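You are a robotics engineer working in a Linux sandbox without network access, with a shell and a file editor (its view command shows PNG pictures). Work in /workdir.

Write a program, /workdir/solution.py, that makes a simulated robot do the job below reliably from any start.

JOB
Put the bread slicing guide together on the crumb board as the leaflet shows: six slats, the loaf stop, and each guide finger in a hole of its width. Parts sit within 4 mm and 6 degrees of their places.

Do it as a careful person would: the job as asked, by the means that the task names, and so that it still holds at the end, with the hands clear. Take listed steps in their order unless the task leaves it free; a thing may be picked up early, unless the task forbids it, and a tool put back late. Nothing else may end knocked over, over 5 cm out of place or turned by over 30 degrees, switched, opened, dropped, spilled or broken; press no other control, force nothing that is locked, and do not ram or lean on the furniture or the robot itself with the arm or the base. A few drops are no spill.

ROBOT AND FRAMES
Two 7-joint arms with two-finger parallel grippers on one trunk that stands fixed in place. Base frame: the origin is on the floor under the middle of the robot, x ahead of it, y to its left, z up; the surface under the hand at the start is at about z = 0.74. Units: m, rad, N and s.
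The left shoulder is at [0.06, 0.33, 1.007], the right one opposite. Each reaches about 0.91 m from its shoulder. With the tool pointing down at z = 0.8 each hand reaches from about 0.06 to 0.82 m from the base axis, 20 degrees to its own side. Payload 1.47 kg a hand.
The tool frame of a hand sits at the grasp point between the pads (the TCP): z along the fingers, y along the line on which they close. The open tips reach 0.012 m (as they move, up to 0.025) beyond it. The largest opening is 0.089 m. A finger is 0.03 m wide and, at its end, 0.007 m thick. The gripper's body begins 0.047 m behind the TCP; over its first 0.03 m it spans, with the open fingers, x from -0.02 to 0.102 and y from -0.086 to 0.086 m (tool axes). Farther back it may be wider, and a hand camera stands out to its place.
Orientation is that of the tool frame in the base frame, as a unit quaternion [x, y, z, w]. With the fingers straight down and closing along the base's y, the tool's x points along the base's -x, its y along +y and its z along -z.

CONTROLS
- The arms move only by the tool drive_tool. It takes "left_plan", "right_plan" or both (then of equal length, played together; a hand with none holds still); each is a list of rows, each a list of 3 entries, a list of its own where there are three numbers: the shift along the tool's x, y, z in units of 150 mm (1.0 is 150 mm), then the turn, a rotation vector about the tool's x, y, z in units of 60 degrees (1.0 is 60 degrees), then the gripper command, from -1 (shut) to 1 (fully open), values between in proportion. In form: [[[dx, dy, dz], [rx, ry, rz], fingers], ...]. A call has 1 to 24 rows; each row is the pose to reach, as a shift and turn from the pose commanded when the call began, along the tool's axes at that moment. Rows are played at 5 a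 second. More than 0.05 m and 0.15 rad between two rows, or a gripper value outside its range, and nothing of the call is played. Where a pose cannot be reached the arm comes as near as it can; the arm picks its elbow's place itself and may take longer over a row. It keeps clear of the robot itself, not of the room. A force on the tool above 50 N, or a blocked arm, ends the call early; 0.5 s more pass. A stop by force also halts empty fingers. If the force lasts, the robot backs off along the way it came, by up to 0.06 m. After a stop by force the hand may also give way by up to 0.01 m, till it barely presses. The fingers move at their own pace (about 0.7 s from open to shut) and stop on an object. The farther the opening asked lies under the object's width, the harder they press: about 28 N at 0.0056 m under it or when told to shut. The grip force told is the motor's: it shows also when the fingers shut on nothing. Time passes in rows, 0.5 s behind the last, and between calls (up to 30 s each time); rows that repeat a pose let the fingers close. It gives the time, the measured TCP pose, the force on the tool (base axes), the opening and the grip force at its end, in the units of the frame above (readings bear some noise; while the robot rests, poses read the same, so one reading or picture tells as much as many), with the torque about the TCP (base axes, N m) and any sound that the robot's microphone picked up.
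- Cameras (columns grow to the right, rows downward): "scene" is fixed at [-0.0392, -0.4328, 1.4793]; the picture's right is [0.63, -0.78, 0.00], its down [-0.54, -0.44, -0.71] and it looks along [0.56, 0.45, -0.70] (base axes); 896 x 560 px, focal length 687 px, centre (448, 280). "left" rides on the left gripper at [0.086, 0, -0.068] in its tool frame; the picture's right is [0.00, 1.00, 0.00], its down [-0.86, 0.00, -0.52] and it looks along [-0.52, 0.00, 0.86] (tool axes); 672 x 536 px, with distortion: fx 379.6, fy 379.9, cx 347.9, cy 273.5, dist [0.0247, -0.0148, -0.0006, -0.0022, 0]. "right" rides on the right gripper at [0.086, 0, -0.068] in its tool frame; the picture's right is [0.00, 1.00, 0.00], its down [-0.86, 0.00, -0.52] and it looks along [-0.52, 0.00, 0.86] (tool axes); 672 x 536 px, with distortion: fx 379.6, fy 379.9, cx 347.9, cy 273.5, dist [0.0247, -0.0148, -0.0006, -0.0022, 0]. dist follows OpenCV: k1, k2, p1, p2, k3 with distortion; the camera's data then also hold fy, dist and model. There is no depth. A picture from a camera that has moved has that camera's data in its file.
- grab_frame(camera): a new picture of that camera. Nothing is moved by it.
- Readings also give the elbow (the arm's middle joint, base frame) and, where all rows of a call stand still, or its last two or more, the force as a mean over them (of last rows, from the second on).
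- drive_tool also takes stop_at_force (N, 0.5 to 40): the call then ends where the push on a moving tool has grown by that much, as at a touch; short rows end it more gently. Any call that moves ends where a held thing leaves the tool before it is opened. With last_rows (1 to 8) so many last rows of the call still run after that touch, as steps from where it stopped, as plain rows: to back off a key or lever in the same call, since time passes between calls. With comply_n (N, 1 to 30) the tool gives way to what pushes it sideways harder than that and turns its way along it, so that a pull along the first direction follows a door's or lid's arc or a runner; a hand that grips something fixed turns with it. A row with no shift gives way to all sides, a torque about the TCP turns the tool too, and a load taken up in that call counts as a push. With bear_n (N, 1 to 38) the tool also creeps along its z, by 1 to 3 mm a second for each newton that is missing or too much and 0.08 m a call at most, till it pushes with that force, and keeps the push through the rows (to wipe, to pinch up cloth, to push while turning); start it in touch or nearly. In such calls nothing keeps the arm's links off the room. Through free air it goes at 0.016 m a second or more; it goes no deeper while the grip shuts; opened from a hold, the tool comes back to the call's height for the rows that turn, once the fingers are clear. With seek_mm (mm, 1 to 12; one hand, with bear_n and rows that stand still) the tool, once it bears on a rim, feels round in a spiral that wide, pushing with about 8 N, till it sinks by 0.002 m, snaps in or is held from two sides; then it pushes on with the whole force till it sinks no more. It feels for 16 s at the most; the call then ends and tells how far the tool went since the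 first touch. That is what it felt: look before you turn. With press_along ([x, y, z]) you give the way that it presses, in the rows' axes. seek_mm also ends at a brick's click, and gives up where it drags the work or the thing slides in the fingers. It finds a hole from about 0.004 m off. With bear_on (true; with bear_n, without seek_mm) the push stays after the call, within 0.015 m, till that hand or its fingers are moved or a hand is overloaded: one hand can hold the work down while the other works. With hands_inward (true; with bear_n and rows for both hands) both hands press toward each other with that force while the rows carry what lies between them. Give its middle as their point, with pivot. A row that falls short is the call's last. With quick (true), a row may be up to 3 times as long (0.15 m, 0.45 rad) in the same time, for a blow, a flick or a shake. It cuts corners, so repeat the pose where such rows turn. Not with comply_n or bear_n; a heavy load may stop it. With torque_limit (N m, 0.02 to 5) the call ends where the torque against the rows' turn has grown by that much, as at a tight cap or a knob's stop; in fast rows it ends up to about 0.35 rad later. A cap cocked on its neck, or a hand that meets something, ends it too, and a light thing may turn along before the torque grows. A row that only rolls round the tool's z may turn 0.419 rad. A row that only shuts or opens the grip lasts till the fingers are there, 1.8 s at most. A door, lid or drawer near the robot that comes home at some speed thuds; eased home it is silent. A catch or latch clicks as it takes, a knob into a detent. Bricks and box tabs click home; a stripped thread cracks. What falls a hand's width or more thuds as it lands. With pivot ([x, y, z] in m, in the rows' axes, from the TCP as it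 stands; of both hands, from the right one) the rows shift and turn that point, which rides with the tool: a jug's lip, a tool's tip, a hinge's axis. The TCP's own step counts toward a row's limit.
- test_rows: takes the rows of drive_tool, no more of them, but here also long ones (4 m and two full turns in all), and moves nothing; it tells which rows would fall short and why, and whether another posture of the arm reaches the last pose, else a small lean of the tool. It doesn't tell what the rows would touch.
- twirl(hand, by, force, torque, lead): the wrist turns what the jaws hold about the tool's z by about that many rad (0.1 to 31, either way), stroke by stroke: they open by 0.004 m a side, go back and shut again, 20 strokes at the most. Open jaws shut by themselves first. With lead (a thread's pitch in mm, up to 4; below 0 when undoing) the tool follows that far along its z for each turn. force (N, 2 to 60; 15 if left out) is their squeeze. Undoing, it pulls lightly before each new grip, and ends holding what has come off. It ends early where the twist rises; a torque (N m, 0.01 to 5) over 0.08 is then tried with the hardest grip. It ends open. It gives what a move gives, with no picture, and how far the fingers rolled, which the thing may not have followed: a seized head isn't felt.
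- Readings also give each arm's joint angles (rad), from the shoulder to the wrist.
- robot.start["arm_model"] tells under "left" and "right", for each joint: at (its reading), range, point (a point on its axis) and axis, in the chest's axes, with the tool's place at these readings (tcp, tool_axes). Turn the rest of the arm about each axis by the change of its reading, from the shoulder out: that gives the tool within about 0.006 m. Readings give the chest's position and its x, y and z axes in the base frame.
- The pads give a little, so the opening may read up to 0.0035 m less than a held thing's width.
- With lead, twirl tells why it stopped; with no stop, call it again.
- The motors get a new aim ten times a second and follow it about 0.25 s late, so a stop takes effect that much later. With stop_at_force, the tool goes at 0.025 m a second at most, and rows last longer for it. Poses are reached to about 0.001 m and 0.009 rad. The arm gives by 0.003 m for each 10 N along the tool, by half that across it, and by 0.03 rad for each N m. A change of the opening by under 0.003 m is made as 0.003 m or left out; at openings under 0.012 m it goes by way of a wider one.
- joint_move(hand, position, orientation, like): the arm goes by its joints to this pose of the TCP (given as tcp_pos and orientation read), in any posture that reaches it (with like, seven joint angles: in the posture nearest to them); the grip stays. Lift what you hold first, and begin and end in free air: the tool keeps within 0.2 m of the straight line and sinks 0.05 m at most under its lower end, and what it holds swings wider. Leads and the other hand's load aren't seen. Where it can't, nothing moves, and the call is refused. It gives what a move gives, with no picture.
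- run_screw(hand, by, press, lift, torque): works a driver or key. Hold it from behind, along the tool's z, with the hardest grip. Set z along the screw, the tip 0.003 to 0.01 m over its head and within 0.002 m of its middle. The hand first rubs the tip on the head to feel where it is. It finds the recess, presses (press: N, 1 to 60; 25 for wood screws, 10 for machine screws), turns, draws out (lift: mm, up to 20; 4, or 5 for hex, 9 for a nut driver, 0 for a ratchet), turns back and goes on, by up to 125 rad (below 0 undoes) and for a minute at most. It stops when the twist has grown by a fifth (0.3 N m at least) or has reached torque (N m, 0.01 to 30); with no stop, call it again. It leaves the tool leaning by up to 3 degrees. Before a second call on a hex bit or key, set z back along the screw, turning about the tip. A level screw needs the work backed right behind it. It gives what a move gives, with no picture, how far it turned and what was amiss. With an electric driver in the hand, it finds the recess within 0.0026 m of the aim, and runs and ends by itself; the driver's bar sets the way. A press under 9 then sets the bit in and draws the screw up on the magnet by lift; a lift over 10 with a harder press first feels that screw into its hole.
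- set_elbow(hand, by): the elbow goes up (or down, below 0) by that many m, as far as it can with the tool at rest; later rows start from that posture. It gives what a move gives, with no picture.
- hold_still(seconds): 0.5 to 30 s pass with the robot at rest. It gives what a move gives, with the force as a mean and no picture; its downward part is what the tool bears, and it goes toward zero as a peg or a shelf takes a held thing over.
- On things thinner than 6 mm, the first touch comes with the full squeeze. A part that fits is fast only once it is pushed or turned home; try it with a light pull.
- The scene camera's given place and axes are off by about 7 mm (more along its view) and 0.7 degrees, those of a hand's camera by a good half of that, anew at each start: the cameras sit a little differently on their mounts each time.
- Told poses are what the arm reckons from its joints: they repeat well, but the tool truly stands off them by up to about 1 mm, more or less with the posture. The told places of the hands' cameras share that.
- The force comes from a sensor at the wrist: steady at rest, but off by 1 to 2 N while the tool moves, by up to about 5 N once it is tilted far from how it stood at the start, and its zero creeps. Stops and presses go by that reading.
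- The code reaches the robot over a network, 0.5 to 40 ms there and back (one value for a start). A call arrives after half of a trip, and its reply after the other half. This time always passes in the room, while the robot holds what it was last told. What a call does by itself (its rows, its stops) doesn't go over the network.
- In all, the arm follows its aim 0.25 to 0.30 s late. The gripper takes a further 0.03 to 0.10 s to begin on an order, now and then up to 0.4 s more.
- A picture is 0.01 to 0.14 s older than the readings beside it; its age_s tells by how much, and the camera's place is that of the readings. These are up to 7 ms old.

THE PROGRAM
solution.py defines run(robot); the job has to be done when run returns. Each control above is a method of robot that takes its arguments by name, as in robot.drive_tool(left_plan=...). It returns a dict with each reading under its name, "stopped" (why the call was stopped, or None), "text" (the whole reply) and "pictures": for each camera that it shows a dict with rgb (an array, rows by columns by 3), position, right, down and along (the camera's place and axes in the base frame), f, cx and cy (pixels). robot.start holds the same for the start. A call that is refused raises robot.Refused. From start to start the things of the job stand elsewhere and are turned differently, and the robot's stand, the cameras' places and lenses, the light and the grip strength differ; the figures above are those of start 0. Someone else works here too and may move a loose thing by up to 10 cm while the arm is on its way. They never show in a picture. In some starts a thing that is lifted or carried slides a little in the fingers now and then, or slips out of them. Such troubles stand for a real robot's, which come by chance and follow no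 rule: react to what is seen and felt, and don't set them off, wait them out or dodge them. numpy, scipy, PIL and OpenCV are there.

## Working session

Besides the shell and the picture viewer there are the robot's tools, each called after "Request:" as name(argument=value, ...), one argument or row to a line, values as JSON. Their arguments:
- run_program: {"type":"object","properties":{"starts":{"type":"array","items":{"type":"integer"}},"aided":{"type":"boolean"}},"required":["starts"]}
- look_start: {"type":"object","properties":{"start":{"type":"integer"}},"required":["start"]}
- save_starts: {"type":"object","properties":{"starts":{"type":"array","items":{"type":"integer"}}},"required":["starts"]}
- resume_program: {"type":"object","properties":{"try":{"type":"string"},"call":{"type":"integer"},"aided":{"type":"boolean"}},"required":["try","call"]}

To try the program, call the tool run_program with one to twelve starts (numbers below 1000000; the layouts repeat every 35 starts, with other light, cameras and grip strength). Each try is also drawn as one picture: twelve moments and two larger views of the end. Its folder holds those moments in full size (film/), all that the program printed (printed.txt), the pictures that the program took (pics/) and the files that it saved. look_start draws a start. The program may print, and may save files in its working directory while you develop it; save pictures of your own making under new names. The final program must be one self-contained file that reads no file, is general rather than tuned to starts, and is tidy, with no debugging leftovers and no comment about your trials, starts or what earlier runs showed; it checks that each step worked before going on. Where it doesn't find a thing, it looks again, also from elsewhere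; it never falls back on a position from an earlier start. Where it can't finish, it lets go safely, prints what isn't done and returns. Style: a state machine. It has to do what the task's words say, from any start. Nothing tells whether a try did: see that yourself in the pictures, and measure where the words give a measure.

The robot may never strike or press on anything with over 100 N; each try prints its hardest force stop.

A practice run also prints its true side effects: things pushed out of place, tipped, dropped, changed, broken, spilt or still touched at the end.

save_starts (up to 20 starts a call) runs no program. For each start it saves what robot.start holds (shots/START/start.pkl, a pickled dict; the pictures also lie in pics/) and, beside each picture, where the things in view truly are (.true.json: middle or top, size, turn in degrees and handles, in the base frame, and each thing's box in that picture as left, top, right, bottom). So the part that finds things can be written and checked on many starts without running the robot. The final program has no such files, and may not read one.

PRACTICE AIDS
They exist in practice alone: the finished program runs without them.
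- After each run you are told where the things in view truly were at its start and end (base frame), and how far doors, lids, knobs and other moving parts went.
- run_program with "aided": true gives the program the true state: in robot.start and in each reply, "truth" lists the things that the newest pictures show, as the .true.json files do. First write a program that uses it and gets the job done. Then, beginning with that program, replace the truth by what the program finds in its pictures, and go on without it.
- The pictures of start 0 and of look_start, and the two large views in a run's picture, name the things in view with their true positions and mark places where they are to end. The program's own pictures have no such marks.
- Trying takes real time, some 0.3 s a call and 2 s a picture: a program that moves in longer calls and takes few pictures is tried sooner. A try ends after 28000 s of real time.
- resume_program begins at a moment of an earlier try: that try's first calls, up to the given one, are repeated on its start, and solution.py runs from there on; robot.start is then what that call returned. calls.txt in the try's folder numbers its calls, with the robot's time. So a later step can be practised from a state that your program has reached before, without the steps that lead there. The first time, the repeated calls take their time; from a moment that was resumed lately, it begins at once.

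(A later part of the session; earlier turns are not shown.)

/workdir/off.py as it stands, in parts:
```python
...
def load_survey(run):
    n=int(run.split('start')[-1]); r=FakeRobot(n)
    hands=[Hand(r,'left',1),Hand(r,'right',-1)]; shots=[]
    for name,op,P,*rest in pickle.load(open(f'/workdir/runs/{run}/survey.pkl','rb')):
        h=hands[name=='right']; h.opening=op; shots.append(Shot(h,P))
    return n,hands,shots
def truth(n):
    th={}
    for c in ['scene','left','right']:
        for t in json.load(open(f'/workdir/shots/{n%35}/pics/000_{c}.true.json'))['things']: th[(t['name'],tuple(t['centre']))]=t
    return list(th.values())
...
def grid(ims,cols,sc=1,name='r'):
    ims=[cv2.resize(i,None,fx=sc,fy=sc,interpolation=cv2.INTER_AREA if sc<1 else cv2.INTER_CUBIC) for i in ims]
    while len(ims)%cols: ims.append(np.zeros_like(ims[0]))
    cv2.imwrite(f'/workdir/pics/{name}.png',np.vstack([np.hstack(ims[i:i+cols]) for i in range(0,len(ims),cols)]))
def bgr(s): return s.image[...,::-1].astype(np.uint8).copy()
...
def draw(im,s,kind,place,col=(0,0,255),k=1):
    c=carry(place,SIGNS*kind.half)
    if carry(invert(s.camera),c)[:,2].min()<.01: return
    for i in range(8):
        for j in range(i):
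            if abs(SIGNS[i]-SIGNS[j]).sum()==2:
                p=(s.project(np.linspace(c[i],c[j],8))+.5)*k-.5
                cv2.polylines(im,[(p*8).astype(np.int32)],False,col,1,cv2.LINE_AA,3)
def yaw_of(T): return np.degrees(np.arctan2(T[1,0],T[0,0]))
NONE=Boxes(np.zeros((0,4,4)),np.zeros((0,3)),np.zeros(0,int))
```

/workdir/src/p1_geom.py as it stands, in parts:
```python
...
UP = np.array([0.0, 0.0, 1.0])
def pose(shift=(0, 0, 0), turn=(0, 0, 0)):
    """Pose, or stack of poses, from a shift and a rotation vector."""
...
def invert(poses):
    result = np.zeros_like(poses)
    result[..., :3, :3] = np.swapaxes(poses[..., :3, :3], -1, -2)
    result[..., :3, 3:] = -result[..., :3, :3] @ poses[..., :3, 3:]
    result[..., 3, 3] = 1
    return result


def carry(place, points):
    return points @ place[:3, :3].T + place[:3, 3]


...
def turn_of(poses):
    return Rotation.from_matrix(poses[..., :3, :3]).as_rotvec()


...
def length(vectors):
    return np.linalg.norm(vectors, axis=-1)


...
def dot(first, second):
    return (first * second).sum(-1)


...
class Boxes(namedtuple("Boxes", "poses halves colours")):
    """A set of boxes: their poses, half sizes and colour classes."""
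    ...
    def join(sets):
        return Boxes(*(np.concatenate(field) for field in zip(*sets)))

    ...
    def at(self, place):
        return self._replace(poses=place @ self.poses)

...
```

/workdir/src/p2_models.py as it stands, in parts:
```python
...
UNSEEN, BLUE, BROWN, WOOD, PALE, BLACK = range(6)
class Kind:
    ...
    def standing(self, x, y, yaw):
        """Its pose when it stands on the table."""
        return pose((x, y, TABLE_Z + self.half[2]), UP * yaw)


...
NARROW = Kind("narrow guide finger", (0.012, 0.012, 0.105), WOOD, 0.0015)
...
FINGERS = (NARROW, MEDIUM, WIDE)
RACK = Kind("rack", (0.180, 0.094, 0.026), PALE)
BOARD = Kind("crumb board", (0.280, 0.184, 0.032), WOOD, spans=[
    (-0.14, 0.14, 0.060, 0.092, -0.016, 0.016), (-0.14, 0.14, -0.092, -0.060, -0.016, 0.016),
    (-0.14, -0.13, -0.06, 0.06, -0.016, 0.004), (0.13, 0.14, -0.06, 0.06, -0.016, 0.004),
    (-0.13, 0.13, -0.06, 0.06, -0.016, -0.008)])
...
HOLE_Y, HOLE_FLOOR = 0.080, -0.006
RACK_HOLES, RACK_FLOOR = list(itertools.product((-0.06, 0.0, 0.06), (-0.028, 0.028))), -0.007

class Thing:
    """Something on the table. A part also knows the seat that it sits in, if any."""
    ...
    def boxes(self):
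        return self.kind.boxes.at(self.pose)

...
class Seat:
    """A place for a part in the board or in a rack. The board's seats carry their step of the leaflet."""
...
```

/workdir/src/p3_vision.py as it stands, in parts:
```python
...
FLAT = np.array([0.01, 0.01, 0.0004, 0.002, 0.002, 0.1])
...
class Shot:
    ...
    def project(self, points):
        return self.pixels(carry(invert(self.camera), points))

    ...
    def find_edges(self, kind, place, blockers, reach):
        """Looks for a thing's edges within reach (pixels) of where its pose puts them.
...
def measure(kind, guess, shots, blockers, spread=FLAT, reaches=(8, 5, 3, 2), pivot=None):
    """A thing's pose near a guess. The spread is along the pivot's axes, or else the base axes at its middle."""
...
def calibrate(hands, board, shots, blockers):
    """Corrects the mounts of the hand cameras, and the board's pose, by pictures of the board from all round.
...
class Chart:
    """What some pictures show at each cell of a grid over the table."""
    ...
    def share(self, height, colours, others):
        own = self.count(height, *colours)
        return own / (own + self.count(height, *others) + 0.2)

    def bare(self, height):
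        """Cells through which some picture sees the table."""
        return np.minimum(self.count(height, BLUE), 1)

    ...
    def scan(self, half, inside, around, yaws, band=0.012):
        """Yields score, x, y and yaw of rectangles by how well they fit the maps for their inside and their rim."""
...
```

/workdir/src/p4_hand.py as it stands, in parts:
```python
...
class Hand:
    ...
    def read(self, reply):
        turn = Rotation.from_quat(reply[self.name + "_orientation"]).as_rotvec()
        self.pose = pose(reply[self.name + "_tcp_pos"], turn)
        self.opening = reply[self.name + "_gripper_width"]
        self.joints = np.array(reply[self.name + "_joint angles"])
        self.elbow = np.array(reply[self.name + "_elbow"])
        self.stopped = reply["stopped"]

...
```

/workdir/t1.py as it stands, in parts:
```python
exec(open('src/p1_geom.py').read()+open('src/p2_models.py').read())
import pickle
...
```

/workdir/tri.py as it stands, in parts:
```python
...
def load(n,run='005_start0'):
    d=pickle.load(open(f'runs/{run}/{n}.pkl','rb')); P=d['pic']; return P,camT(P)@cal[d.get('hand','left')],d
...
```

Request:
run_program(
  starts=[5,6,11,14,16,19,26,29,33,23],
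  aided=true,
)

```text
start 5: the program ran to its end; ended at 64 s after 37 calls; force stops 0; side effects: none; picture: runs/007_start5/film.png
truly, at the start (base frame, m): crumb board middle [0.574, -0.02, 0.756], turned -91.0 degrees; board slat middle [0.845, 0.355, 0.746], turned -22.0 degrees; board slat middle [0.405, -0.281, 0.746], turned -177.0 degrees; board slat middle [0.484, 0.194, 0.746], turned -136.0 degrees; board slat middle [0.526, -0.285, 0.746], turned -4.0 degrees; board slat middle [0.583, 0.363, 0.746], turned -15.0 degrees; board slat middle [0.725, -0.343, 0.746], turned 169.0 degrees; loaf stop middle [0.695, -0.058, 0.78], turned -2.0 degrees; narrow guide finger middle [0.637, -0.273, 0.798], turned -93.0 degrees; narrow guide finger middle [0.585, -0.21, 0.798], turned -93.0 degrees; medium guide finger middle [0.641, -0.213, 0.798], turned -93.0 degrees; medium guide finger middle [0.634, -0.333, 0.798], turned -93.0 degrees; wide guide finger middle [0.578, -0.33, 0.798], turned -93.0 degrees; wide guide finger middle [0.582, -0.27, 0.798], turned -93.0 degrees; narrow guide finger middle [0.671, 0.167, 0.798], turned -84.0 degrees; narrow guide finger middle [0.727, 0.173, 0.798], turned -84.0 degrees
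truly, at the end (base frame, m): crumb board middle [0.574, -0.02, 0.756], turned -91.0 degrees; board slat middle [0.845, 0.355, 0.746], turned -22.0 degrees; board slat middle [0.405, -0.281, 0.746], turned -177.0 degrees; board slat middle [0.484, 0.194, 0.746], turned -136.0 degrees; board slat middle [0.526, -0.285, 0.746], turned -4.0 degrees; board slat middle [0.583, 0.363, 0.746], turned -15.0 degrees; board slat middle [0.725, -0.343, 0.746], turned 169.0 degrees; loaf stop middle [0.695, -0.058, 0.78], turned -2.0 degrees; narrow guide finger middle [0.637, -0.273, 0.798], turned -93.0 degrees; narrow guide finger middle [0.585, -0.21, 0.798], turned -93.0 degrees; medium guide finger middle [0.641, -0.213, 0.798], turned -93.0 degrees; medium guide finger middle [0.634, -0.333, 0.798], turned -93.0 degrees; wide guide finger middle [0.578, -0.33, 0.798], turned -93.0 degrees; wide guide finger middle [0.582, -0.27, 0.798], turned -93.0 degrees; narrow guide finger middle [0.671, 0.167, 0.798], turned -84.0 degrees; narrow guide finger middle [0.727, 0.173, 0.798], turned -84.0 degrees
board 0.6468583 0.5760000000000004 -0.01999999999999924 90.0

start 6: the program ran to its end; ended at 66 s after 37 calls; force stops 0; side effects: none; picture: runs/007_start6/film.png
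truly, at the start (base frame, m): crumb board middle [0.58, -0.073, 0.756], turned 20.0 degrees; board slat middle [0.465, 0.232, 0.746], turned -172.0 degrees; board slat middle [0.548, -0.31, 0.746], turned -64.0 degrees; board slat middle [0.562, 0.318, 0.746], turned -43.0 degrees; board slat middle [0.548, -0.464, 0.746], turned -80.0 degrees; board slat middle [0.889, 0.277, 0.746], turned 8.0 degrees; board slat middle [0.85, -0.383, 0.746], turned 11.0 degrees; loaf stop middle [0.772, -0.041, 0.78], turned -5.0 degrees; narrow guide finger middle [0.754, -0.323, 0.798], turned -94.0 degrees; narrow guide finger middle [0.703, -0.259, 0.798], turned -94.0 degrees; medium guide finger middle [0.759, -0.263, 0.798], turned -94.0 degrees; medium guide finger middle [0.75, -0.383, 0.798], turned -94.0 degrees; wide guide finger middle [0.694, -0.379, 0.798], turned -94.0 degrees; wide guide finger middle [0.698, -0.319, 0.798], turned -94.0 degrees; narrow guide finger middle [0.676, 0.212, 0.798], turned -86.0 degrees; narrow guide finger middle [0.732, 0.216, 0.798], turned -86.0 degrees
truly, at the end (base frame, m): crumb board middle [0.58, -0.073, 0.756], turned 20.0 degrees; board slat middle [0.465, 0.232, 0.746], turned -172.0 degrees; board slat middle [0.548, -0.31, 0.746], turned -64.0 degrees; board slat middle [0.562, 0.318, 0.746], turned -43.0 degrees; board slat middle [0.548, -0.464, 0.746], turned -80.0 degrees; board slat middle [0.889, 0.277, 0.746], turned 8.0 degrees; board slat middle [0.85, -0.383, 0.746], turned 11.0 degrees; loaf stop middle [0.772, -0.041, 0.78], turned -5.0 degrees; narrow guide finger middle [0.754, -0.323, 0.798], turned -94.0 degrees; narrow guide finger middle [0.703, -0.259, 0.798], turned -94.0 degrees; medium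 guide finger middle [0.759, -0.263, 0.798], turned -94.0 degrees; medium guide finger middle [0.75, -0.383, 0.798], turned -94.0 degrees; wide guide finger middle [0.694, -0.379, 0.798], turned -94.0 degrees; wide guide finger middle [0.698, -0.319, 0.798], turned -94.0 degrees; narrow guide finger middle [0.676, 0.212, 0.798], turned -86.0 degrees; narrow guide finger middle [0.732, 0.216, 0.798], turned -86.0 degrees
board 0.73669434 0.5800000000000004 -0.0799999999999993 21.0

start 11: the program ran to its end; ended at 65 s after 37 calls; force stops 0; side effects: none; picture: runs/007_start11/film.png
truly, at the start (base frame, m): crumb board middle [0.645, -0.054, 0.756], turned -91.0 degrees; board slat middle [0.486, 0.266, 0.746], turned -23.0 degrees; board slat middle [0.441, -0.25, 0.746], turned 179.0 degrees; board slat middle [0.477, 0.036, 0.746], turned 179.0 degrees; board slat middle [0.536, -0.303, 0.746], turned 170.0 degrees; board slat middle [0.789, 0.177, 0.746], turned -14.0 degrees; board slat middle [0.64, -0.372, 0.746], turned 178.0 degrees; loaf stop middle [0.787, -0.034, 0.78], turned 16.0 degrees; narrow guide finger middle [0.782, -0.359, 0.798], turned -103.0 degrees; narrow guide finger middle [0.741, -0.288, 0.798], turned -103.0 degrees; medium guide finger middle [0.796, -0.301, 0.798], turned -103.0 degrees; medium guide finger middle [0.768, -0.418, 0.798], turned -103.0 degrees; wide guide finger middle [0.714, -0.405, 0.798], turned -103.0 degrees; wide guide finger middle [0.727, -0.346, 0.798], turned -103.0 degrees; narrow guide finger middle [0.648, 0.157, 0.798], turned -64.0 degrees; narrow guide finger middle [0.698, 0.182, 0.798], turned -64.0 degrees
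truly, at the end (base frame, m): crumb board middle [0.645, -0.054, 0.756], turned -91.0 degrees; board slat middle [0.486, 0.266, 0.746], turned -23.0 degrees; board slat middle [0.441, -0.25, 0.746], turned 179.0 degrees; board slat middle [0.477, 0.036, 0.746], turned 179.0 degrees; board slat middle [0.536, -0.303, 0.746], turned 170.0 degrees; board slat middle [0.789, 0.177, 0.746], turned -14.0 degrees; board slat middle [0.64, -0.372, 0.746], turned 178.0 degrees; loaf stop middle [0.787, -0.034, 0.78], turned 16.0 degrees; narrow guide finger middle [0.782, -0.359, 0.798], turned -103.0 degrees; narrow guide finger middle [0.741, -0.288, 0.798], turned -103.0 degrees; medium guide finger middle [0.796, -0.301, 0.798], turned -103.0 degrees; medium guide finger middle [0.768, -0.418, 0.798], turned -103.0 degrees; wide guide finger middle [0.714, -0.405, 0.798], turned -103.0 degrees; wide guide finger middle [0.727, -0.346, 0.798], turned -103.0 degrees; narrow guide finger middle [0.648, 0.157, 0.798], turned -64.0 degrees; narrow guide finger middle [0.698, 0.182, 0.798], turned -64.0 degrees
board 0.70614517 0.6440000000000005 -0.05199999999999927 90.0

start 14: the program ran to its end; ended at 64 s after 37 calls; force stops 0; side effects: none; picture: runs/007_start14/film.png
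truly, at the start (base frame, m): crumb board middle [0.601, 0.077, 0.756], turned -93.0 degrees; board slat middle [0.44, 0.182, 0.746], turned -19.0 degrees; board slat middle [0.419, 0.02, 0.746], turned 23.0 degrees; board slat middle [0.471, 0.34, 0.746], turned 141.0 degrees; board slat middle [0.769, 0.014, 0.746], turned -178.0 degrees; board slat middle [0.6, 0.357, 0.746], turned -3.0 degrees; board slat middle [0.512, -0.156, 0.746], turned -10.0 degrees; loaf stop middle [0.727, 0.146, 0.78], turned -1.0 degrees; narrow guide finger middle [0.738, -0.2, 0.798], turned -114.0 degrees; narrow guide finger middle [0.711, -0.123, 0.798], turned -114.0 degrees; medium guide finger middle [0.762, -0.145, 0.798], turned -114.0 degrees; medium guide finger middle [0.714, -0.255, 0.798], turned -114.0 degrees; wide guide finger middle [0.663, -0.233, 0.798], turned -114.0 degrees; wide guide finger middle [0.687, -0.178, 0.798], turned -114.0 degrees; narrow guide finger middle [0.708, 0.313, 0.798], turned -94.0 degrees; narrow guide finger middle [0.764, 0.309, 0.798], turned -94.0 degrees
truly, at the end (base frame, m): crumb board middle [0.601, 0.077, 0.756], turned -93.0 degrees; board slat middle [0.44, 0.182, 0.746], turned -19.0 degrees; board slat middle [0.419, 0.02, 0.746], turned 23.0 degrees; board slat middle [0.471, 0.34, 0.746], turned 141.0 degrees; board slat middle [0.769, 0.014, 0.746], turned -178.0 degrees; board slat middle [0.6, 0.357, 0.746], turned -3.0 degrees; board slat middle [0.512, -0.156, 0.746], turned -10.0 degrees; loaf stop middle [0.727, 0.146, 0.78], turned -1.0 degrees; narrow guide finger middle [0.738, -0.2, 0.798], turned -114.0 degrees; narrow guide finger middle [0.711, -0.123, 0.798], turned -114.0 degrees; medium guide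 finger middle [0.762, -0.145, 0.798], turned -114.0 degrees; medium guide finger middle [0.714, -0.255, 0.798], turned -114.0 degrees; wide guide finger middle [0.663, -0.233, 0.798], turned -114.0 degrees; wide guide finger middle [0.687, -0.178, 0.798], turned -114.0 degrees; narrow guide finger middle [0.708, 0.313, 0.798], turned -94.0 degrees; narrow guide finger middle [0.764, 0.309, 0.798], turned -94.0 degrees
board 0.73557866 0.6000000000000004 0.07600000000000084 87.0

start 16: the program ran to its end; ended at 65 s after 38 calls; force stops 0; side effects: none; picture: runs/007_start16/film.png
truly, at the start (base frame, m): crumb board middle [0.538, -0.01, 0.756], turned 162.0 degrees; board slat middle [0.437, 0.246, 0.746], turned -16.0 degrees; board slat middle [0.627, -0.232, 0.746], turned 85.0 degrees; board slat middle [0.776, 0.189, 0.746], turned -17.0 degrees; board slat middle [0.862, -0.338, 0.746], turned 139.0 degrees; board slat middle [0.512, 0.222, 0.746], turned 5.0 degrees; board slat middle [0.485, -0.306, 0.746], turned 154.0 degrees; loaf stop middle [0.736, -0.08, 0.78], turned 12.0 degrees; narrow guide finger middle [0.663, -0.389, 0.798], turned -111.0 degrees; narrow guide finger middle [0.632, -0.313, 0.798], turned -111.0 degrees; medium guide finger middle [0.685, -0.332, 0.798], turned -111.0 degrees; medium guide finger middle [0.642, -0.445, 0.798], turned -111.0 degrees; wide guide finger middle [0.59, -0.425, 0.798], turned -111.0 degrees; wide guide finger middle [0.611, -0.369, 0.798], turned -111.0 degrees; narrow guide finger middle [0.621, 0.219, 0.798], turned -97.0 degrees; narrow guide finger middle [0.677, 0.212, 0.798], turned -97.0 degrees
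truly, at the end (base frame, m): crumb board middle [0.538, -0.01, 0.756], turned 162.0 degrees; board slat middle [0.437, 0.246, 0.746], turned -16.0 degrees; board slat middle [0.627, -0.232, 0.746], turned 85.0 degrees; board slat middle [0.776, 0.189, 0.746], turned -17.0 degrees; board slat middle [0.862, -0.338, 0.746], turned 139.0 degrees; board slat middle [0.512, 0.222, 0.746], turned 5.0 degrees; board slat middle [0.485, -0.306, 0.746], turned 154.0 degrees; loaf stop middle [0.736, -0.08, 0.78], turned 12.0 degrees; narrow guide finger middle [0.663, -0.389, 0.798], turned -111.0 degrees; narrow guide finger middle [0.632, -0.313, 0.798], turned -111.0 degrees; medium guide finger middle [0.685, -0.332, 0.798], turned -111.0 degrees; medium guide finger middle [0.642, -0.445, 0.798], turned -111.0 degrees; wide guide finger middle [0.59, -0.425, 0.798], turned -111.0 degrees; wide guide finger middle [0.611, -0.369, 0.798], turned -111.0 degrees; narrow guide finger middle [0.621, 0.219, 0.798], turned -97.0 degrees; narrow guide finger middle [0.677, 0.212, 0.798], turned -97.0 degrees
board 0.58970505 0.5440000000000004 -0.011999999999999234 162.0

start 19: the program ran to its end; ended at 64 s after 36 calls; force stops 0; side effects: none; picture: runs/007_start19/film.png
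truly, at the start (base frame, m): crumb board middle [0.616, 0.003, 0.756], turned -92.0 degrees; board slat middle [0.485, 0.135, 0.746], turned -174.0 degrees; board slat middle [0.461, -0.162, 0.746], turned -169.0 degrees; board slat middle [0.501, 0.325, 0.746], turned -162.0 degrees; board slat middle [0.524, -0.286, 0.746], turned 2.0 degrees; board slat middle [0.592, 0.322, 0.746], turned -162.0 degrees; board slat middle [0.57, -0.311, 0.746], turned 1.0 degrees; loaf stop middle [0.795, -0.036, 0.78], turned 13.0 degrees; narrow guide finger middle [0.72, -0.324, 0.798], turned -86.0 degrees; narrow guide finger middle [0.66, -0.268, 0.798], turned -86.0 degrees; medium guide finger middle [0.716, -0.265, 0.798], turned -86.0 degrees; medium guide finger middle [0.724, -0.384, 0.798], turned -86.0 degrees; wide guide finger middle [0.668, -0.388, 0.798], turned -86.0 degrees; wide guide finger middle [0.664, -0.328, 0.798], turned -86.0 degrees; narrow guide finger middle [0.748, 0.197, 0.798], turned -78.0 degrees; narrow guide finger middle [0.802, 0.209, 0.798], turned -78.0 degrees
truly, at the end (base frame, m): crumb board middle [0.616, 0.003, 0.756], turned -92.0 degrees; board slat middle [0.485, 0.135, 0.746], turned -174.0 degrees; board slat middle [0.461, -0.162, 0.746], turned -169.0 degrees; board slat middle [0.501, 0.325, 0.746], turned -162.0 degrees; board slat middle [0.524, -0.286, 0.746], turned 2.0 degrees; board slat middle [0.592, 0.322, 0.746], turned -162.0 degrees; board slat middle [0.57, -0.311, 0.746], turned 1.0 degrees; loaf stop middle [0.795, -0.036, 0.78], turned 13.0 degrees; narrow guide finger middle [0.72, -0.324, 0.798], turned -86.0 degrees; narrow guide finger middle [0.66, -0.268, 0.798], turned -86.0 degrees;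 medium guide finger middle [0.716, -0.265, 0.798], turned -86.0 degrees; medium guide finger middle [0.724, -0.384, 0.798], turned -86.0 degrees; wide guide finger middle [0.668, -0.388, 0.798], turned -86.0 degrees; wide guide finger middle [0.664, -0.328, 0.798], turned -86.0 degrees; narrow guide finger middle [0.748, 0.197, 0.798], turned -78.0 degrees; narrow guide finger middle [0.802, 0.209, 0.798], turned -78.0 degrees
board 0.7184877 0.6120000000000004 0.004000000000000781 90.0

start 26: the program ran to its end; ended at 67 s after 37 calls; force stops 0; side effects: none; picture: runs/007_start26/film.png
truly, at the start (base frame, m): crumb board middle [0.593, -0.034, 0.756], turned -30.0 degrees; board slat middle [0.486, 0.208, 0.746], turned -151.0 degrees; board slat middle [0.47, -0.287, 0.746], turned -173.0 degrees; board slat middle [0.573, 0.219, 0.746], turned 171.0 degrees; board slat middle [0.536, -0.306, 0.746], turned 17.0 degrees; board slat middle [0.84, 0.275, 0.746], turned 43.0 degrees; board slat middle [0.737, -0.5, 0.746], turned -54.0 degrees; loaf stop middle [0.783, 0.041, 0.78], turned -3.0 degrees; narrow guide finger middle [0.692, -0.302, 0.798], turned -65.0 degrees; narrow guide finger middle [0.616, -0.272, 0.798], turned -65.0 degrees; medium guide finger middle [0.666, -0.248, 0.798], turned -65.0 degrees; medium guide finger middle [0.718, -0.357, 0.798], turned -65.0 degrees; wide guide finger middle [0.667, -0.38, 0.798], turned -65.0 degrees; wide guide finger middle [0.641, -0.326, 0.798], turned -65.0 degrees; narrow guide finger middle [0.686, 0.166, 0.798], turned -88.0 degrees; narrow guide finger middle [0.742, 0.168, 0.798], turned -88.0 degrees
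truly, at the end (base frame, m): crumb board middle [0.593, -0.034, 0.756], turned -30.0 degrees; board slat middle [0.486, 0.208, 0.746], turned -151.0 degrees; board slat middle [0.47, -0.287, 0.746], turned -173.0 degrees; board slat middle [0.536, -0.306, 0.746], turned 17.0 degrees; board slat middle [0.84, 0.275, 0.746], turned 43.0 degrees; board slat middle [0.737, -0.5, 0.746], turned -54.0 degrees; loaf stop middle [0.783, 0.041, 0.78], turned -3.0 degrees; narrow guide finger middle [0.692, -0.302, 0.798], turned -65.0 degrees; narrow guide finger middle [0.616, -0.272, 0.798], turned -65.0 degrees; medium guide finger middle [0.666, -0.248, 0.798], turned -65.0 degrees; medium guide finger middle [0.718, -0.357, 0.798], turned -65.0 degrees; wide guide finger middle [0.667, -0.38, 0.798], turned -65.0 degrees; wide guide finger middle [0.641, -0.326, 0.798], turned -65.0 degrees; narrow guide finger middle [0.686, 0.166, 0.798], turned -88.0 degrees; narrow guide finger middle [0.742, 0.168, 0.798], turned -88.0 degrees; medium guide finger middle [0.684, 0.226, 0.798], turned -88.0 degrees
board 0.6289455 0.5920000000000004 -0.035999999999999255 150.0

start 29: the program ran to its end; ended at 65 s after 37 calls; force stops 0; side effects: none; picture: runs/007_start29/film.png
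truly, at the start (base frame, m): crumb board middle [0.583, -0.012, 0.756], turned 6.0 degrees; board slat middle [0.634, 0.282, 0.746], turned -13.0 degrees; board slat middle [0.484, -0.247, 0.746], turned -7.0 degrees; board slat middle [0.559, 0.301, 0.746], turned 0.0 degrees; board slat middle [0.616, -0.214, 0.746], turned -177.0 degrees; board slat middle [0.471, 0.253, 0.746], turned -10.0 degrees; board slat middle [0.852, -0.304, 0.746], turned -72.0 degrees; loaf stop middle [0.801, -0.028, 0.78], turned 16.0 degrees; narrow guide finger middle [0.74, -0.263, 0.798], turned -89.0 degrees; narrow guide finger middle [0.683, -0.205, 0.798], turned -89.0 degrees; medium guide finger middle [0.739, -0.203, 0.798], turned -89.0 degrees; medium guide finger middle [0.742, -0.323, 0.798], turned -89.0 degrees; wide guide finger middle [0.686, -0.324, 0.798], turned -89.0 degrees; wide guide finger middle [0.684, -0.264, 0.798], turned -89.0 degrees; narrow guide finger middle [0.717, 0.163, 0.798], turned -104.0 degrees; narrow guide finger middle [0.771, 0.149, 0.798], turned -104.0 degrees
truly, at the end (base frame, m): crumb board middle [0.583, -0.012, 0.756], turned 6.0 degrees; board slat middle [0.634, 0.282, 0.746], turned -13.0 degrees; board slat middle [0.484, -0.247, 0.746], turned -7.0 degrees; board slat middle [0.559, 0.301, 0.746], turned 0.0 degrees; board slat middle [0.616, -0.214, 0.746], turned -177.0 degrees; board slat middle [0.471, 0.253, 0.746], turned -10.0 degrees; board slat middle [0.852, -0.304, 0.746], turned -72.0 degrees; loaf stop middle [0.801, -0.028, 0.78], turned 16.0 degrees; narrow guide finger middle [0.74, -0.263, 0.798], turned -89.0 degrees; narrow guide finger middle [0.683, -0.205, 0.798], turned -89.0 degrees;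 medium guide finger middle [0.739, -0.203, 0.798], turned -89.0 degrees; medium guide finger middle [0.742, -0.323, 0.798], turned -89.0 degrees; wide guide finger middle [0.686, -0.324, 0.798], turned -89.0 degrees; wide guide finger middle [0.684, -0.264, 0.798], turned -89.0 degrees; narrow guide finger middle [0.717, 0.163, 0.798], turned -104.0 degrees; narrow guide finger middle [0.771, 0.149, 0.798], turned -104.0 degrees
board 0.7584728 0.5840000000000004 -0.015999999999999237 6.000000000000001

start 33: the program ran to its end; ended at 64 s after 37 calls; force stops 0; side effects: none; picture: runs/007_start33/film.png
truly, at the start (base frame, m): crumb board middle [0.583, 0.054, 0.756], turned 37.0 degrees; board slat middle [0.495, 0.342, 0.746], turned 7.0 degrees; board slat middle [0.489, -0.216, 0.746], turned 4.0 degrees; board slat middle [0.562, 0.336, 0.746], turned -178.0 degrees; board slat middle [0.545, -0.215, 0.746], turned 4.0 degrees; board slat middle [0.637, 0.31, 0.746], turned 1.0 degrees; board slat middle [0.788, -0.277, 0.746], turned -96.0 degrees; loaf stop middle [0.787, 0.162, 0.78], turned 11.0 degrees; narrow guide finger middle [0.657, -0.224, 0.798], turned -92.0 degrees; narrow guide finger middle [0.602, -0.162, 0.798], turned -92.0 degrees; medium guide finger middle [0.658, -0.164, 0.798], turned -92.0 degrees; medium guide finger middle [0.655, -0.284, 0.798], turned -92.0 degrees; wide guide finger middle [0.599, -0.282, 0.798], turned -92.0 degrees; wide guide finger middle [0.601, -0.222, 0.798], turned -92.0 degrees; narrow guide finger middle [0.725, 0.295, 0.798], turned -83.0 degrees; narrow guide finger middle [0.78, 0.302, 0.798], turned -83.0 degrees
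truly, at the end (base frame, m): crumb board middle [0.583, 0.054, 0.756], turned 37.0 degrees; board slat middle [0.495, 0.342, 0.746], turned 7.0 degrees; board slat middle [0.489, -0.216, 0.746], turned 4.0 degrees; board slat middle [0.562, 0.336, 0.746], turned -178.0 degrees; board slat middle [0.545, -0.215, 0.746], turned 4.0 degrees; board slat middle [0.637, 0.31, 0.746], turned 1.0 degrees; board slat middle [0.788, -0.277, 0.746], turned -96.0 degrees; loaf stop middle [0.787, 0.162, 0.78], turned 11.0 degrees; narrow guide finger middle [0.657, -0.224, 0.798], turned -92.0 degrees; narrow guide finger middle [0.602, -0.162, 0.798], turned -92.0 degrees; medium guide finger middle [0.658, -0.164, 0.798], turned -92.0 degrees; medium guide finger middle [0.655, -0.284, 0.798], turned -92.0 degrees; wide guide finger middle [0.599, -0.282, 0.798], turned -92.0 degrees; wide guide finger middle [0.601, -0.222, 0.798], turned -92.0 degrees; narrow guide finger middle [0.725, 0.295, 0.798], turned -83.0 degrees; narrow guide finger middle [0.78, 0.302, 0.798], turned -83.0 degrees
board 0.65816575 0.5880000000000004 0.05600000000000083 36.0

start 23: the program ran to its end; ended at 66 s after 38 calls; force stops 0; side effects: none; picture: runs/007_start23/film.png
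truly, at the start (base frame, m): crumb board middle [0.527, -0.022, 0.756], turned -95.0 degrees; board slat middle [0.356, 0.021, 0.746], turned -150.0 degrees; board slat middle [0.387, -0.26, 0.746], turned 160.0 degrees; board slat middle [0.728, 0.236, 0.746], turned 6.0 degrees; board slat middle [0.453, -0.277, 0.746], turned -2.0 degrees; board slat middle [0.41, 0.361, 0.746], turned -165.0 degrees; board slat middle [0.504, -0.286, 0.746], turned -1.0 degrees; loaf stop middle [0.678, -0.025, 0.78], turned 1.0 degrees; narrow guide finger middle [0.62, -0.317, 0.798], turned -83.0 degrees; narrow guide finger middle [0.557, -0.264, 0.798], turned -83.0 degrees; medium guide finger middle [0.612, -0.257, 0.798], turned -83.0 degrees; medium guide finger middle [0.628, -0.376, 0.798], turned -83.0 degrees; wide guide finger middle [0.572, -0.383, 0.798], turned -83.0 degrees; wide guide finger middle [0.565, -0.324, 0.798], turned -83.0 degrees; narrow guide finger middle [0.583, 0.258, 0.798], turned -98.0 degrees; narrow guide finger middle [0.638, 0.25, 0.798], turned -98.0 degrees
truly, at the end (base frame, m): crumb board middle [0.527, -0.022, 0.756], turned -95.0 degrees; board slat middle [0.356, 0.021, 0.746], turned -150.0 degrees; board slat middle [0.387, -0.26, 0.746], turned 160.0 degrees; board slat middle [0.728, 0.236, 0.746], turned 6.0 degrees; board slat middle [0.453, -0.277, 0.746], turned -2.0 degrees; board slat middle [0.41, 0.361, 0.746], turned -165.0 degrees; board slat middle [0.504, -0.286, 0.746], turned -1.0 degrees; loaf stop middle [0.678, -0.025, 0.78], turned 1.0 degrees; narrow guide finger middle [0.62, -0.317, 0.798], turned -83.0 degrees; narrow guide finger middle [0.557, -0.264, 0.798], turned -83.0 degrees; medium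 guide finger middle [0.612, -0.257, 0.798], turned -83.0 degrees; medium guide finger middle [0.628, -0.376, 0.798], turned -83.0 degrees; wide guide finger middle [0.572, -0.383, 0.798], turned -83.0 degrees; wide guide finger middle [0.565, -0.324, 0.798], turned -83.0 degrees; narrow guide finger middle [0.583, 0.258, 0.798], turned -98.0 degrees; narrow guide finger middle [0.638, 0.25, 0.798], turned -98.0 degrees
board 0.58534044 0.5240000000000004 -0.023999999999999244 84.0
```

```bash
cd /workdir && ls runs && ls -la runs/007_*/survey.pkl && ls src
```

```text
002_start1
004_start0
005_start0
006_start1
006_start3
007_start11
007_start14
007_start16
007_start19
007_start23
007_start26
007_start29
007_start33
007_start5
007_start6
-rw-r--r-- 1 agent agent 15167547 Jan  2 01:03 runs/007_start11/survey.pkl
-rw-r--r-- 1 agent agent 15167547 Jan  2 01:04 runs/007_start14/survey.pkl
-rw-r--r-- 1 agent agent 15167547 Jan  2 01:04 runs/007_start16/survey.pkl
-rw-r--r-- 1 agent agent 15167547 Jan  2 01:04 runs/007_start19/survey.pkl
-rw-r--r-- 1 agent agent 15167547 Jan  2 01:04 runs/007_start23/survey.pkl
-rw-r--r-- 1 agent agent 15167547 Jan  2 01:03 runs/007_start26/survey.pkl
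-rw-r--r-- 1 agent agent 15167547 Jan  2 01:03 runs/007_start29/survey.pkl
-rw-r--r-- 1 agent agent 15167547 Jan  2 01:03 runs/007_start33/survey.pkl
-rw-r--r-- 1 agent agent 15167547 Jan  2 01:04 runs/007_start5/survey.pkl
-rw-r--r-- 1 agent agent 15167584 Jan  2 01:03 runs/007_start6/survey.pkl
exp_survey.py
p1_geom.py
p2_models.py
p3_vision.py
p4_hand.py
```

```bash
cd /workdir && cat > t3.py <<'EOF'
from off import *
import off
runs=['006_start1','006_start3']+[f'007_start{n}' for n in (5,6,11,14,16,19,26,29,33,23)]
out={}
for run in runs:
    n,hands,shots=load_survey(run)
    ch=Chart(shots[:8])
    sc,x,y,yaw=next(ch.scan(BOARD.half,ch.share(0.032,[WOOD],[BLUE,PALE]),ch.bare(0.032),np.radians(np.arange(0,180,3))))
    res=[]
    for f in (np.pi,0):
        for h in hands: h.mount_error=np.eye(4)
        b=Thing(BOARD,BOARD.standing(x,y,yaw+f))
        q=calibrate(hands,b,shots[8:],NONE); res.append((q,b,[h.mount_error for h in hands]))
    res.sort(key=lambda r:-r[0]); q,b,E=res[0]
    for h,e in zip(hands,E): h.mount_error=e
    tb=[t for t in truth(n) if t['name']=='crumb board'][0]
    print(n,'%.2f %.2f'%(q,res[1][0]),(b.position-tb['centre'])*1e3,'%.1f'%(yaw_of(b.pose)-tb['yaw']),[np.r_[e[:3,3],turn_of(e)].round(4)*1e3 for e in E])
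    # rack height
    T=[t for t in truth(n) if 'finger' in t['name'] and t['centre'][1]<0]
    c=np.mean([t['centre'] for t in T],0)
    f=measure(RACK,RACK.standing(c[0],c[1],np.radians(T[0]['yaw'])),shots,NONE,FLAT*[1,1,10,1,1,1]); print('   rack',(f.pose[:3,3]-[c[0],c[1],.753])*1e3,yaw_of(f.pose)-T[0]['yaw'],f[1:])
    out[run]=(b.pose,E)
pickle.dump(out,open('cals.pkl','wb'))
EOF
python t3.py
```

```text
1 0.99 0.54 [-0.5938 -0.2978 -0.0034] -0.0 [array([-5.9, -0.9,  0.5, -0.1,  1.3, -0.8]), array([-1.5,  1.1,  0.3, -3.8, -3.5,  1.7])]
   rack [-0.2871 -2.1647  1.3905] -0.12859384575000377 (np.float64(0.6384615384615384), np.int64(415))
3 0.99 0.55 [ 0.2765  0.2589 -0.0805] 0.5 [array([ 2.6,  0.1, -1.9, -5.2, -2.4, -5. ]), array([-0. ,  3.2, -3.6, -1.5, -1.2,  5.4])]
   rack [ 0.5676 -1.5497  1.3082] -0.12793175188780026 (np.float64(0.5880149812734082), np.int64(314))
5 0.99 0.55 [ 0.7356  0.044  -0.1953] -0.2 [array([ 1.2, -1. , -1.6,  5.3, -4.6,  1.6]), array([-2.7,  1.5,  0. , -0.9,  0.6, -2. ])]
   rack [ 0.3769 -2.1477  0.3148] -0.1650066109636441 (np.float64(0.6906906906906907), np.int64(460))
6 0.96 0.53 [-0.3561 -0.8547 -0.0621] -0.0 [array([-2. ,  0.3, -1.8, -3. ,  0.8, -2.6]), array([-5.5, -2.1, -0.3,  0.1, -2.6,  7.2])]
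   rack [-0.1631 -2.5553  1.7075] 0.030048448605271005 (np.float64(0.6757215619694398), np.int64(398))
11 0.95 0.52 [-0.1865  0.3658 -0.0301] 0.5 [array([ 1.5, -1.8, -3.9, -1.4, -1.8,  0. ]), array([ 1.7, -0. ,  3.9, -3.8,  1.7, -6. ])]
   rack [ 0.6    -2.3014  1.6949] -0.2914213611076093 (np.float64(0.6702586206896551), np.int64(311))
14 0.95 0.55 [-0.1398  0.3877  0.0445] 0.3 [array([-0.3, -3.9,  4.4, -2.4, -3.2, -2. ]), array([-1.1, -1.8, -9.5,  0.8, -1.8,  4.5])]
   rack [-0.9558 -1.522   2.2385] 0.08873194903503645 (np.float64(0.6046128500823723), np.int64(367))
16 0.98 0.56 [-0.3206  0.0416 -0.2051] 0.1 [array([-0.4,  3.1, -6. , -7.6, -7.4,  5.8]), array([-1.4,  0.2,  1.7, -6.5,  0.5, -2.6])]
   rack [-2.6617 -1.7256  2.1302] -0.07762910402756518 (np.float64(0.5684210526315789), np.int64(216))
19 0.99 0.54 [0.4211 0.1016 0.0482] 0.2 [array([-0.6, -4.2, -1. ,  2.1,  2.6, -0.4]), array([-3.3, -4.1,  2.2,  0.2, -4.2,  1.3])]
   rack [ 0.2205 -2.5383  1.4288] -0.03560603001223228 (np.float64(0.5978021978021978), np.int64(272))
26 0.98 0.54 [-0.4301  0.8377 -0.0563] -0.2 [array([ 1.8,  0. , -3.7, -6.8, 12.1,  1. ]), array([-3.9, -1. , -0.1,  4.3,  0.5, -3.5])]
   rack [-0.3492 -1.5633  1.4579] 0.1738894420679884 (np.float64(0.6678700361010831), np.int64(370))
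29 0.99 0.54 [-0.0946  0.1968 -0.0694] 0.5 [array([ 1.6,  0.6, -8.9, -5.4, -4.8, -2.4]), array([-4.5, -0.7, -2.4, -7.7, -0. ,  8.4])]
   rack [ 0.0563 -2.0516  1.5554] 0.19972531391582038 (np.float64(0.6918238993710691), np.int64(440))
33 0.97 0.53 [-0.3524  0.2931 -0.0826] -0.3 [array([ 0.9,  1.3, -1.1, -4.6,  7.8, -3.9]), array([-1.7,  0.7,  7. , -1.8,  5.2,  0.1])]
   rack [ 0.3563 -2.2182  1.6728] 0.20075525039976583 (np.float64(0.6741405082212257), np.int64(451))
23 0.96 0.55 [0.2646 0.2431 0.0515] -0.1 [array([-2.2, -1.4, -1.5,  6.2,  0.8,  0.9]), array([-1.4, -3.5,  0.1,  0. , -3.1,  3.4])]
   rack [ 0.5023 -1.8056  1.4769] 0.05882986379667443 (np.float64(0.6120857699805068), np.int64(314))
```

```bash
cd /workdir && cat >> off.py <<'EOF'
RUNS=['006_start1','006_start3']+[f'007_start{n}' for n in (5,6,11,14,16,19,26,29,33,23)]
def load_cal(run):
    n,hands,shots=load_survey(run); B,E=pickle.load(open('/workdir/cals.pkl','rb'))[run]
    for h,e in zip(hands,E): h.mount_error=e
    return n,hands,shots,B
EOF
cat > t4.py <<'EOF'
from off import *
ims=[]
for run in RUNS[:8]:
    n,hands,shots,B=load_cal(run)
    T=[t for t in truth(n) if 'finger' in t['name'] and t['centre'][1]<0]
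    c=np.mean([t['centre'] for t in T],0); G=pose([c[0],c[1],.754],UP*np.radians(T[0]['yaw']))
    RACK.half=np.array([.09,.047,.014]); G=measure(RACK,G,shots,NONE).pose
    # per side offsets
    A=[];b=[]
    for s in shots:
        pts,pix,nrm,found=s.find_edges(RACK,G,NONE,7)
        pts,pix,nrm=pts[found],pix[found],nrm[found]
        if not len(pts): continue
        side=np.where(np.isclose(pts[:,0],.09),0,np.where(np.isclose(pts[:,0],-.09),1,np.where(pts[:,1]>0,2,3)))
        d=np.array([[1,0,0],[-1,0,0],[0,1,0],[0,-1,0]])[side]
        p0=s.project(carry(G,pts)); J=np.zeros((len(pts),5))
        J[np.arange(len(pts)),side]=dot(s.project(carry(G,pts+d*1e-3))-p0,nrm); J[:,4]=dot(s.project(carry(G,pts+UP*1e-3))-p0,nrm)
        A.append(J); b.append(dot(pix-p0,nrm))
    A=np.vstack(A); b=np.concatenate(b); x=np.zeros(5)
    for sc in (5,3,2,1,.5,.5,.5):
        w=1/(sc**2+(A@x-b)**2); x=np.linalg.solve(A.T@(A*w[:,None]),A.T@(w*b))
    print(n,'L %.1f W %.1f H %.1f'%(180+x[0]+x[1],94+x[2]+x[3],28+x[4]),(abs(A@x-b)<1.2).mean(),carry(invert(G),c)[:2]*1e3-[(x[0]-x[1])/2,(x[2]-x[3])/2])
    if n==1:
        for s in (shots[6],shots[7]):
            im=cv2.resize(bgr(s),None,fx=3,fy=3,interpolation=cv2.INTER_CUBIC); draw(im,s,RACK,G,k=3); u,v=(s.project(G[:3,3])*3).astype(int); ims.append(np.pad(im,((400,400),(400,400),(0,0)))[v+100:v+700,u:u+800])
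grid(ims,2)
EOF
python t4.py
```

```text
1 L 175.9 W 92.7 H 27.9 0.8765652951699463 [0.0107 0.528 ]
3 L 177.8 W 92.3 H 27.4 0.9155844155844156 [-0.8241  0.0616]
5 L 179.0 W 93.5 H 27.4 0.6878216123499142 [-1.7923 -0.2779]
6 L 176.7 W 92.5 H 28.1 0.8818897637795275 [-0.9369  0.1671]
11 L 176.7 W 92.5 H 28.1 0.8097560975609757 [-0.3923 -0.3464]
14 L 176.2 W 92.6 H 27.9 0.8106060606060606 [0.087  0.4759]
16 L 175.3 W 94.4 H 28.4 0.7020648967551623 [-0.7023  1.9488]
19 L 176.1 W 92.5 H 28.0 0.9030612244897959 [-0.6798  0.0752]
```

View /workdir/pics/r.png

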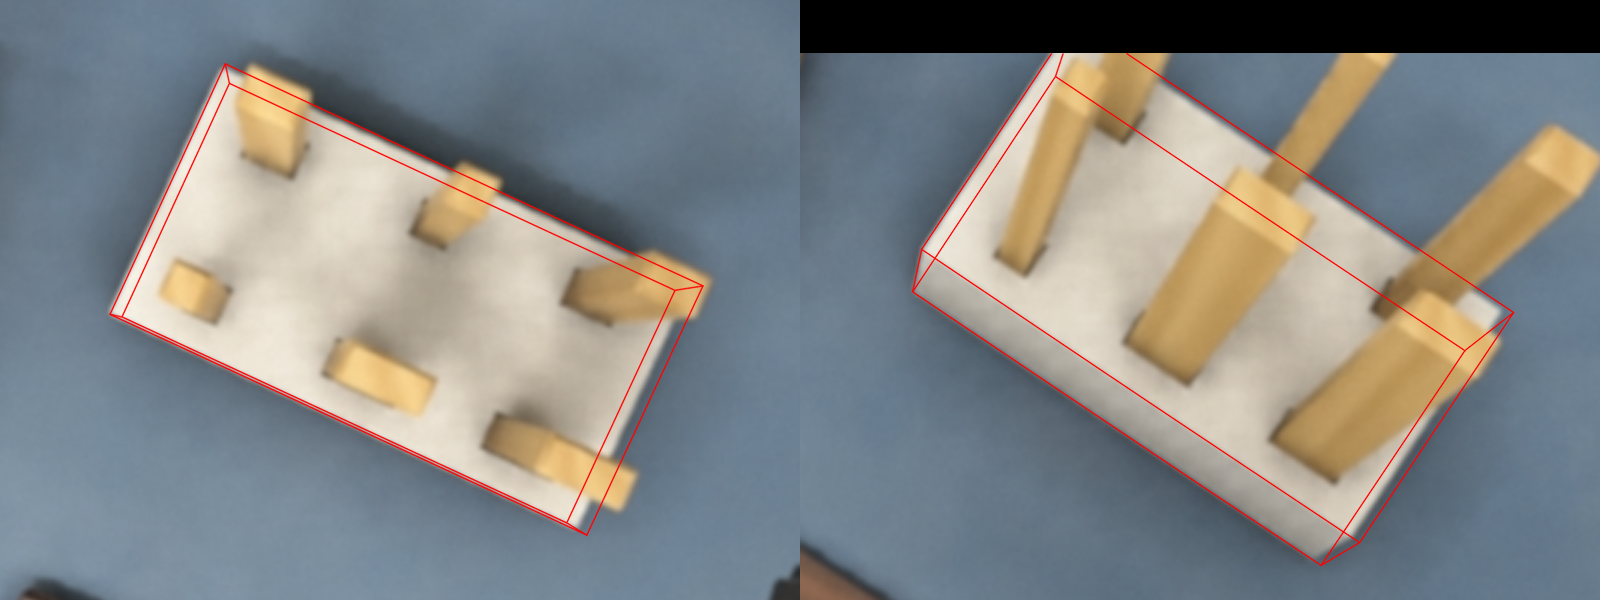

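```bash
cd /workdir && python - <<'EOF'
s=open('src/p2_models.py').read()
s=s.replace('(0.180, 0.094, 0.026)','(0.176, 0.092, 0.028)').replace('(-0.028, 0.028))), -0.007','(-0.028, 0.028))), -0.008')
open('src/p2_models.py','w').write(s)
EOF
cat > t5.py <<'EOF'
from off import *
ims=[]
for run in RUNS:
    n,hands,shots,B=load_cal(run)
    T=[t for t in truth(n) if 'finger' in t['name'] and t['centre'][1]<0]
    c=np.mean([t['centre'] for t in T],0); G=pose([c[0]+.003,c[1]-.002,.754],UP*np.radians(T[0]['yaw']+1))
    f=measure(RACK,G,shots,NONE); G=f.pose; rack=Thing(RACK,G)
    print(n,'rack',(G[:3,3]-[c[0],c[1],.754])*1e3,'%.2f %d'%f[1:])
    o=[]
    for x,y in RACK_HOLES:
        S=Seat(rack,NARROW,x,y,RACK_FLOOR)
        others=Boxes.join([NARROW.boxes.at(Seat(rack,NARROW,a,b,RACK_FLOOR).pose) for a,b in RACK_HOLES if (a,b)!=(x,y)]+[rack.boxes])
        r=[measure(k,S.pose,shots,others,np.array([.0005,.0005,.0003,.003,.003,.01]),(3,2)) for k in FINGERS]
        t=min(T,key=lambda t:length(t['centre']-S.pose[:3,3]))
        o.append(t['name'][0]+' '+'/'.join('%.2f'%q.support for q in r))
    print('   ',*o,sep='  ')
EOF
python t5.py
```

```text
1 rack [-0.8637  0.1195 -0.161 ] 0.78 499
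     n 0.98/0.58/0.35  m 0.36/0.96/0.24  w 0.56/0.44/0.86  n 0.93/0.32/0.24  w 0.45/0.61/0.92  m 0.49/0.85/0.35
3 rack [-0.1471 -0.0216 -0.3302] 0.78 407
     n 0.89/0.32/0.17  m 0.51/0.97/0.43  w 0.19/0.34/0.97  n 1.00/0.54/0.33  w 0.27/0.55/1.00  m 0.56/0.96/0.45
5 rack [ 0.2344 -0.4191 -0.5003] 0.73 475
     n 0.87/0.43/0.26  m 0.44/0.92/0.40  w 0.29/0.39/0.95  n 0.99/0.31/0.26  w 0.27/0.36/0.95  m 0.51/0.96/0.23
6 rack [-0.3266 -0.6931 -0.0566] 0.80 466
     n 0.99/0.29/0.26  m 0.42/0.93/0.37  w 0.34/0.40/0.94  n 0.98/0.48/0.28  w 0.28/0.40/0.97  m 0.52/0.98/0.28
11 rack [ 0.2538 -0.1776  0.0021] 0.85 393
     n 1.00/0.25/0.17  m 0.37/0.93/0.36  w 0.24/0.41/0.99  n 1.00/0.55/0.29  w 0.18/0.39/0.97  m 0.67/0.94/0.20
14 rack [-0.3169  0.3236  0.0037] 0.82 489
     n 0.92/0.17/0.13  m 0.45/0.98/0.27  w 0.27/0.41/0.98  n 1.00/0.22/0.14  w 0.34/0.61/0.95  m 0.34/0.98/0.29
16 rack [-1.8068 -0.368  -0.2161] 0.61 231
     n 0.59/0.24/0.09  m 0.47/0.55/0.23  w 0.24/0.38/0.60  n 0.67/0.34/0.23  w 0.27/0.37/0.67  m 0.44/0.72/0.31
19 rack [-0.0762 -0.614  -0.1861] 0.78 351
     n 0.99/0.33/0.25  m 0.56/0.97/0.48  w 0.32/0.45/0.89  n 0.95/0.56/0.39  w 0.24/0.45/0.97  m 0.36/0.97/0.33
26 rack [-0.7975  0.5521 -0.5026] 0.80 436
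     n 0.99/0.41/0.17  m 0.50/0.93/0.37  w 0.26/0.49/0.92  n 0.97/0.46/0.28  w 0.16/0.38/0.99  m 0.58/0.95/0.38
29 rack [-0.0933 -0.027  -0.0817] 0.84 523
     n 1.00/0.41/0.25  m 0.49/0.97/0.47  w 0.20/0.35/0.97  n 0.99/0.52/0.39  w 0.34/0.39/0.91  m 0.53/0.97/0.53
33 rack [-0.1537 -0.223  -0.0793] 0.84 552
     n 0.95/0.43/0.35  m 0.55/0.98/0.41  w 0.30/0.40/0.97  n 0.96/0.35/0.23  w 0.14/0.47/0.95  m 0.23/0.99/0.28
23 rack [ 0.5534  0.2975 -0.1432] 0.68 345
     n 0.98/0.50/0.32  m 0.52/0.98/0.22  w 0.31/0.49/0.95  n 0.95/0.23/0.15  w 0.25/0.44/0.94  m 0.33/0.96/0.21
```

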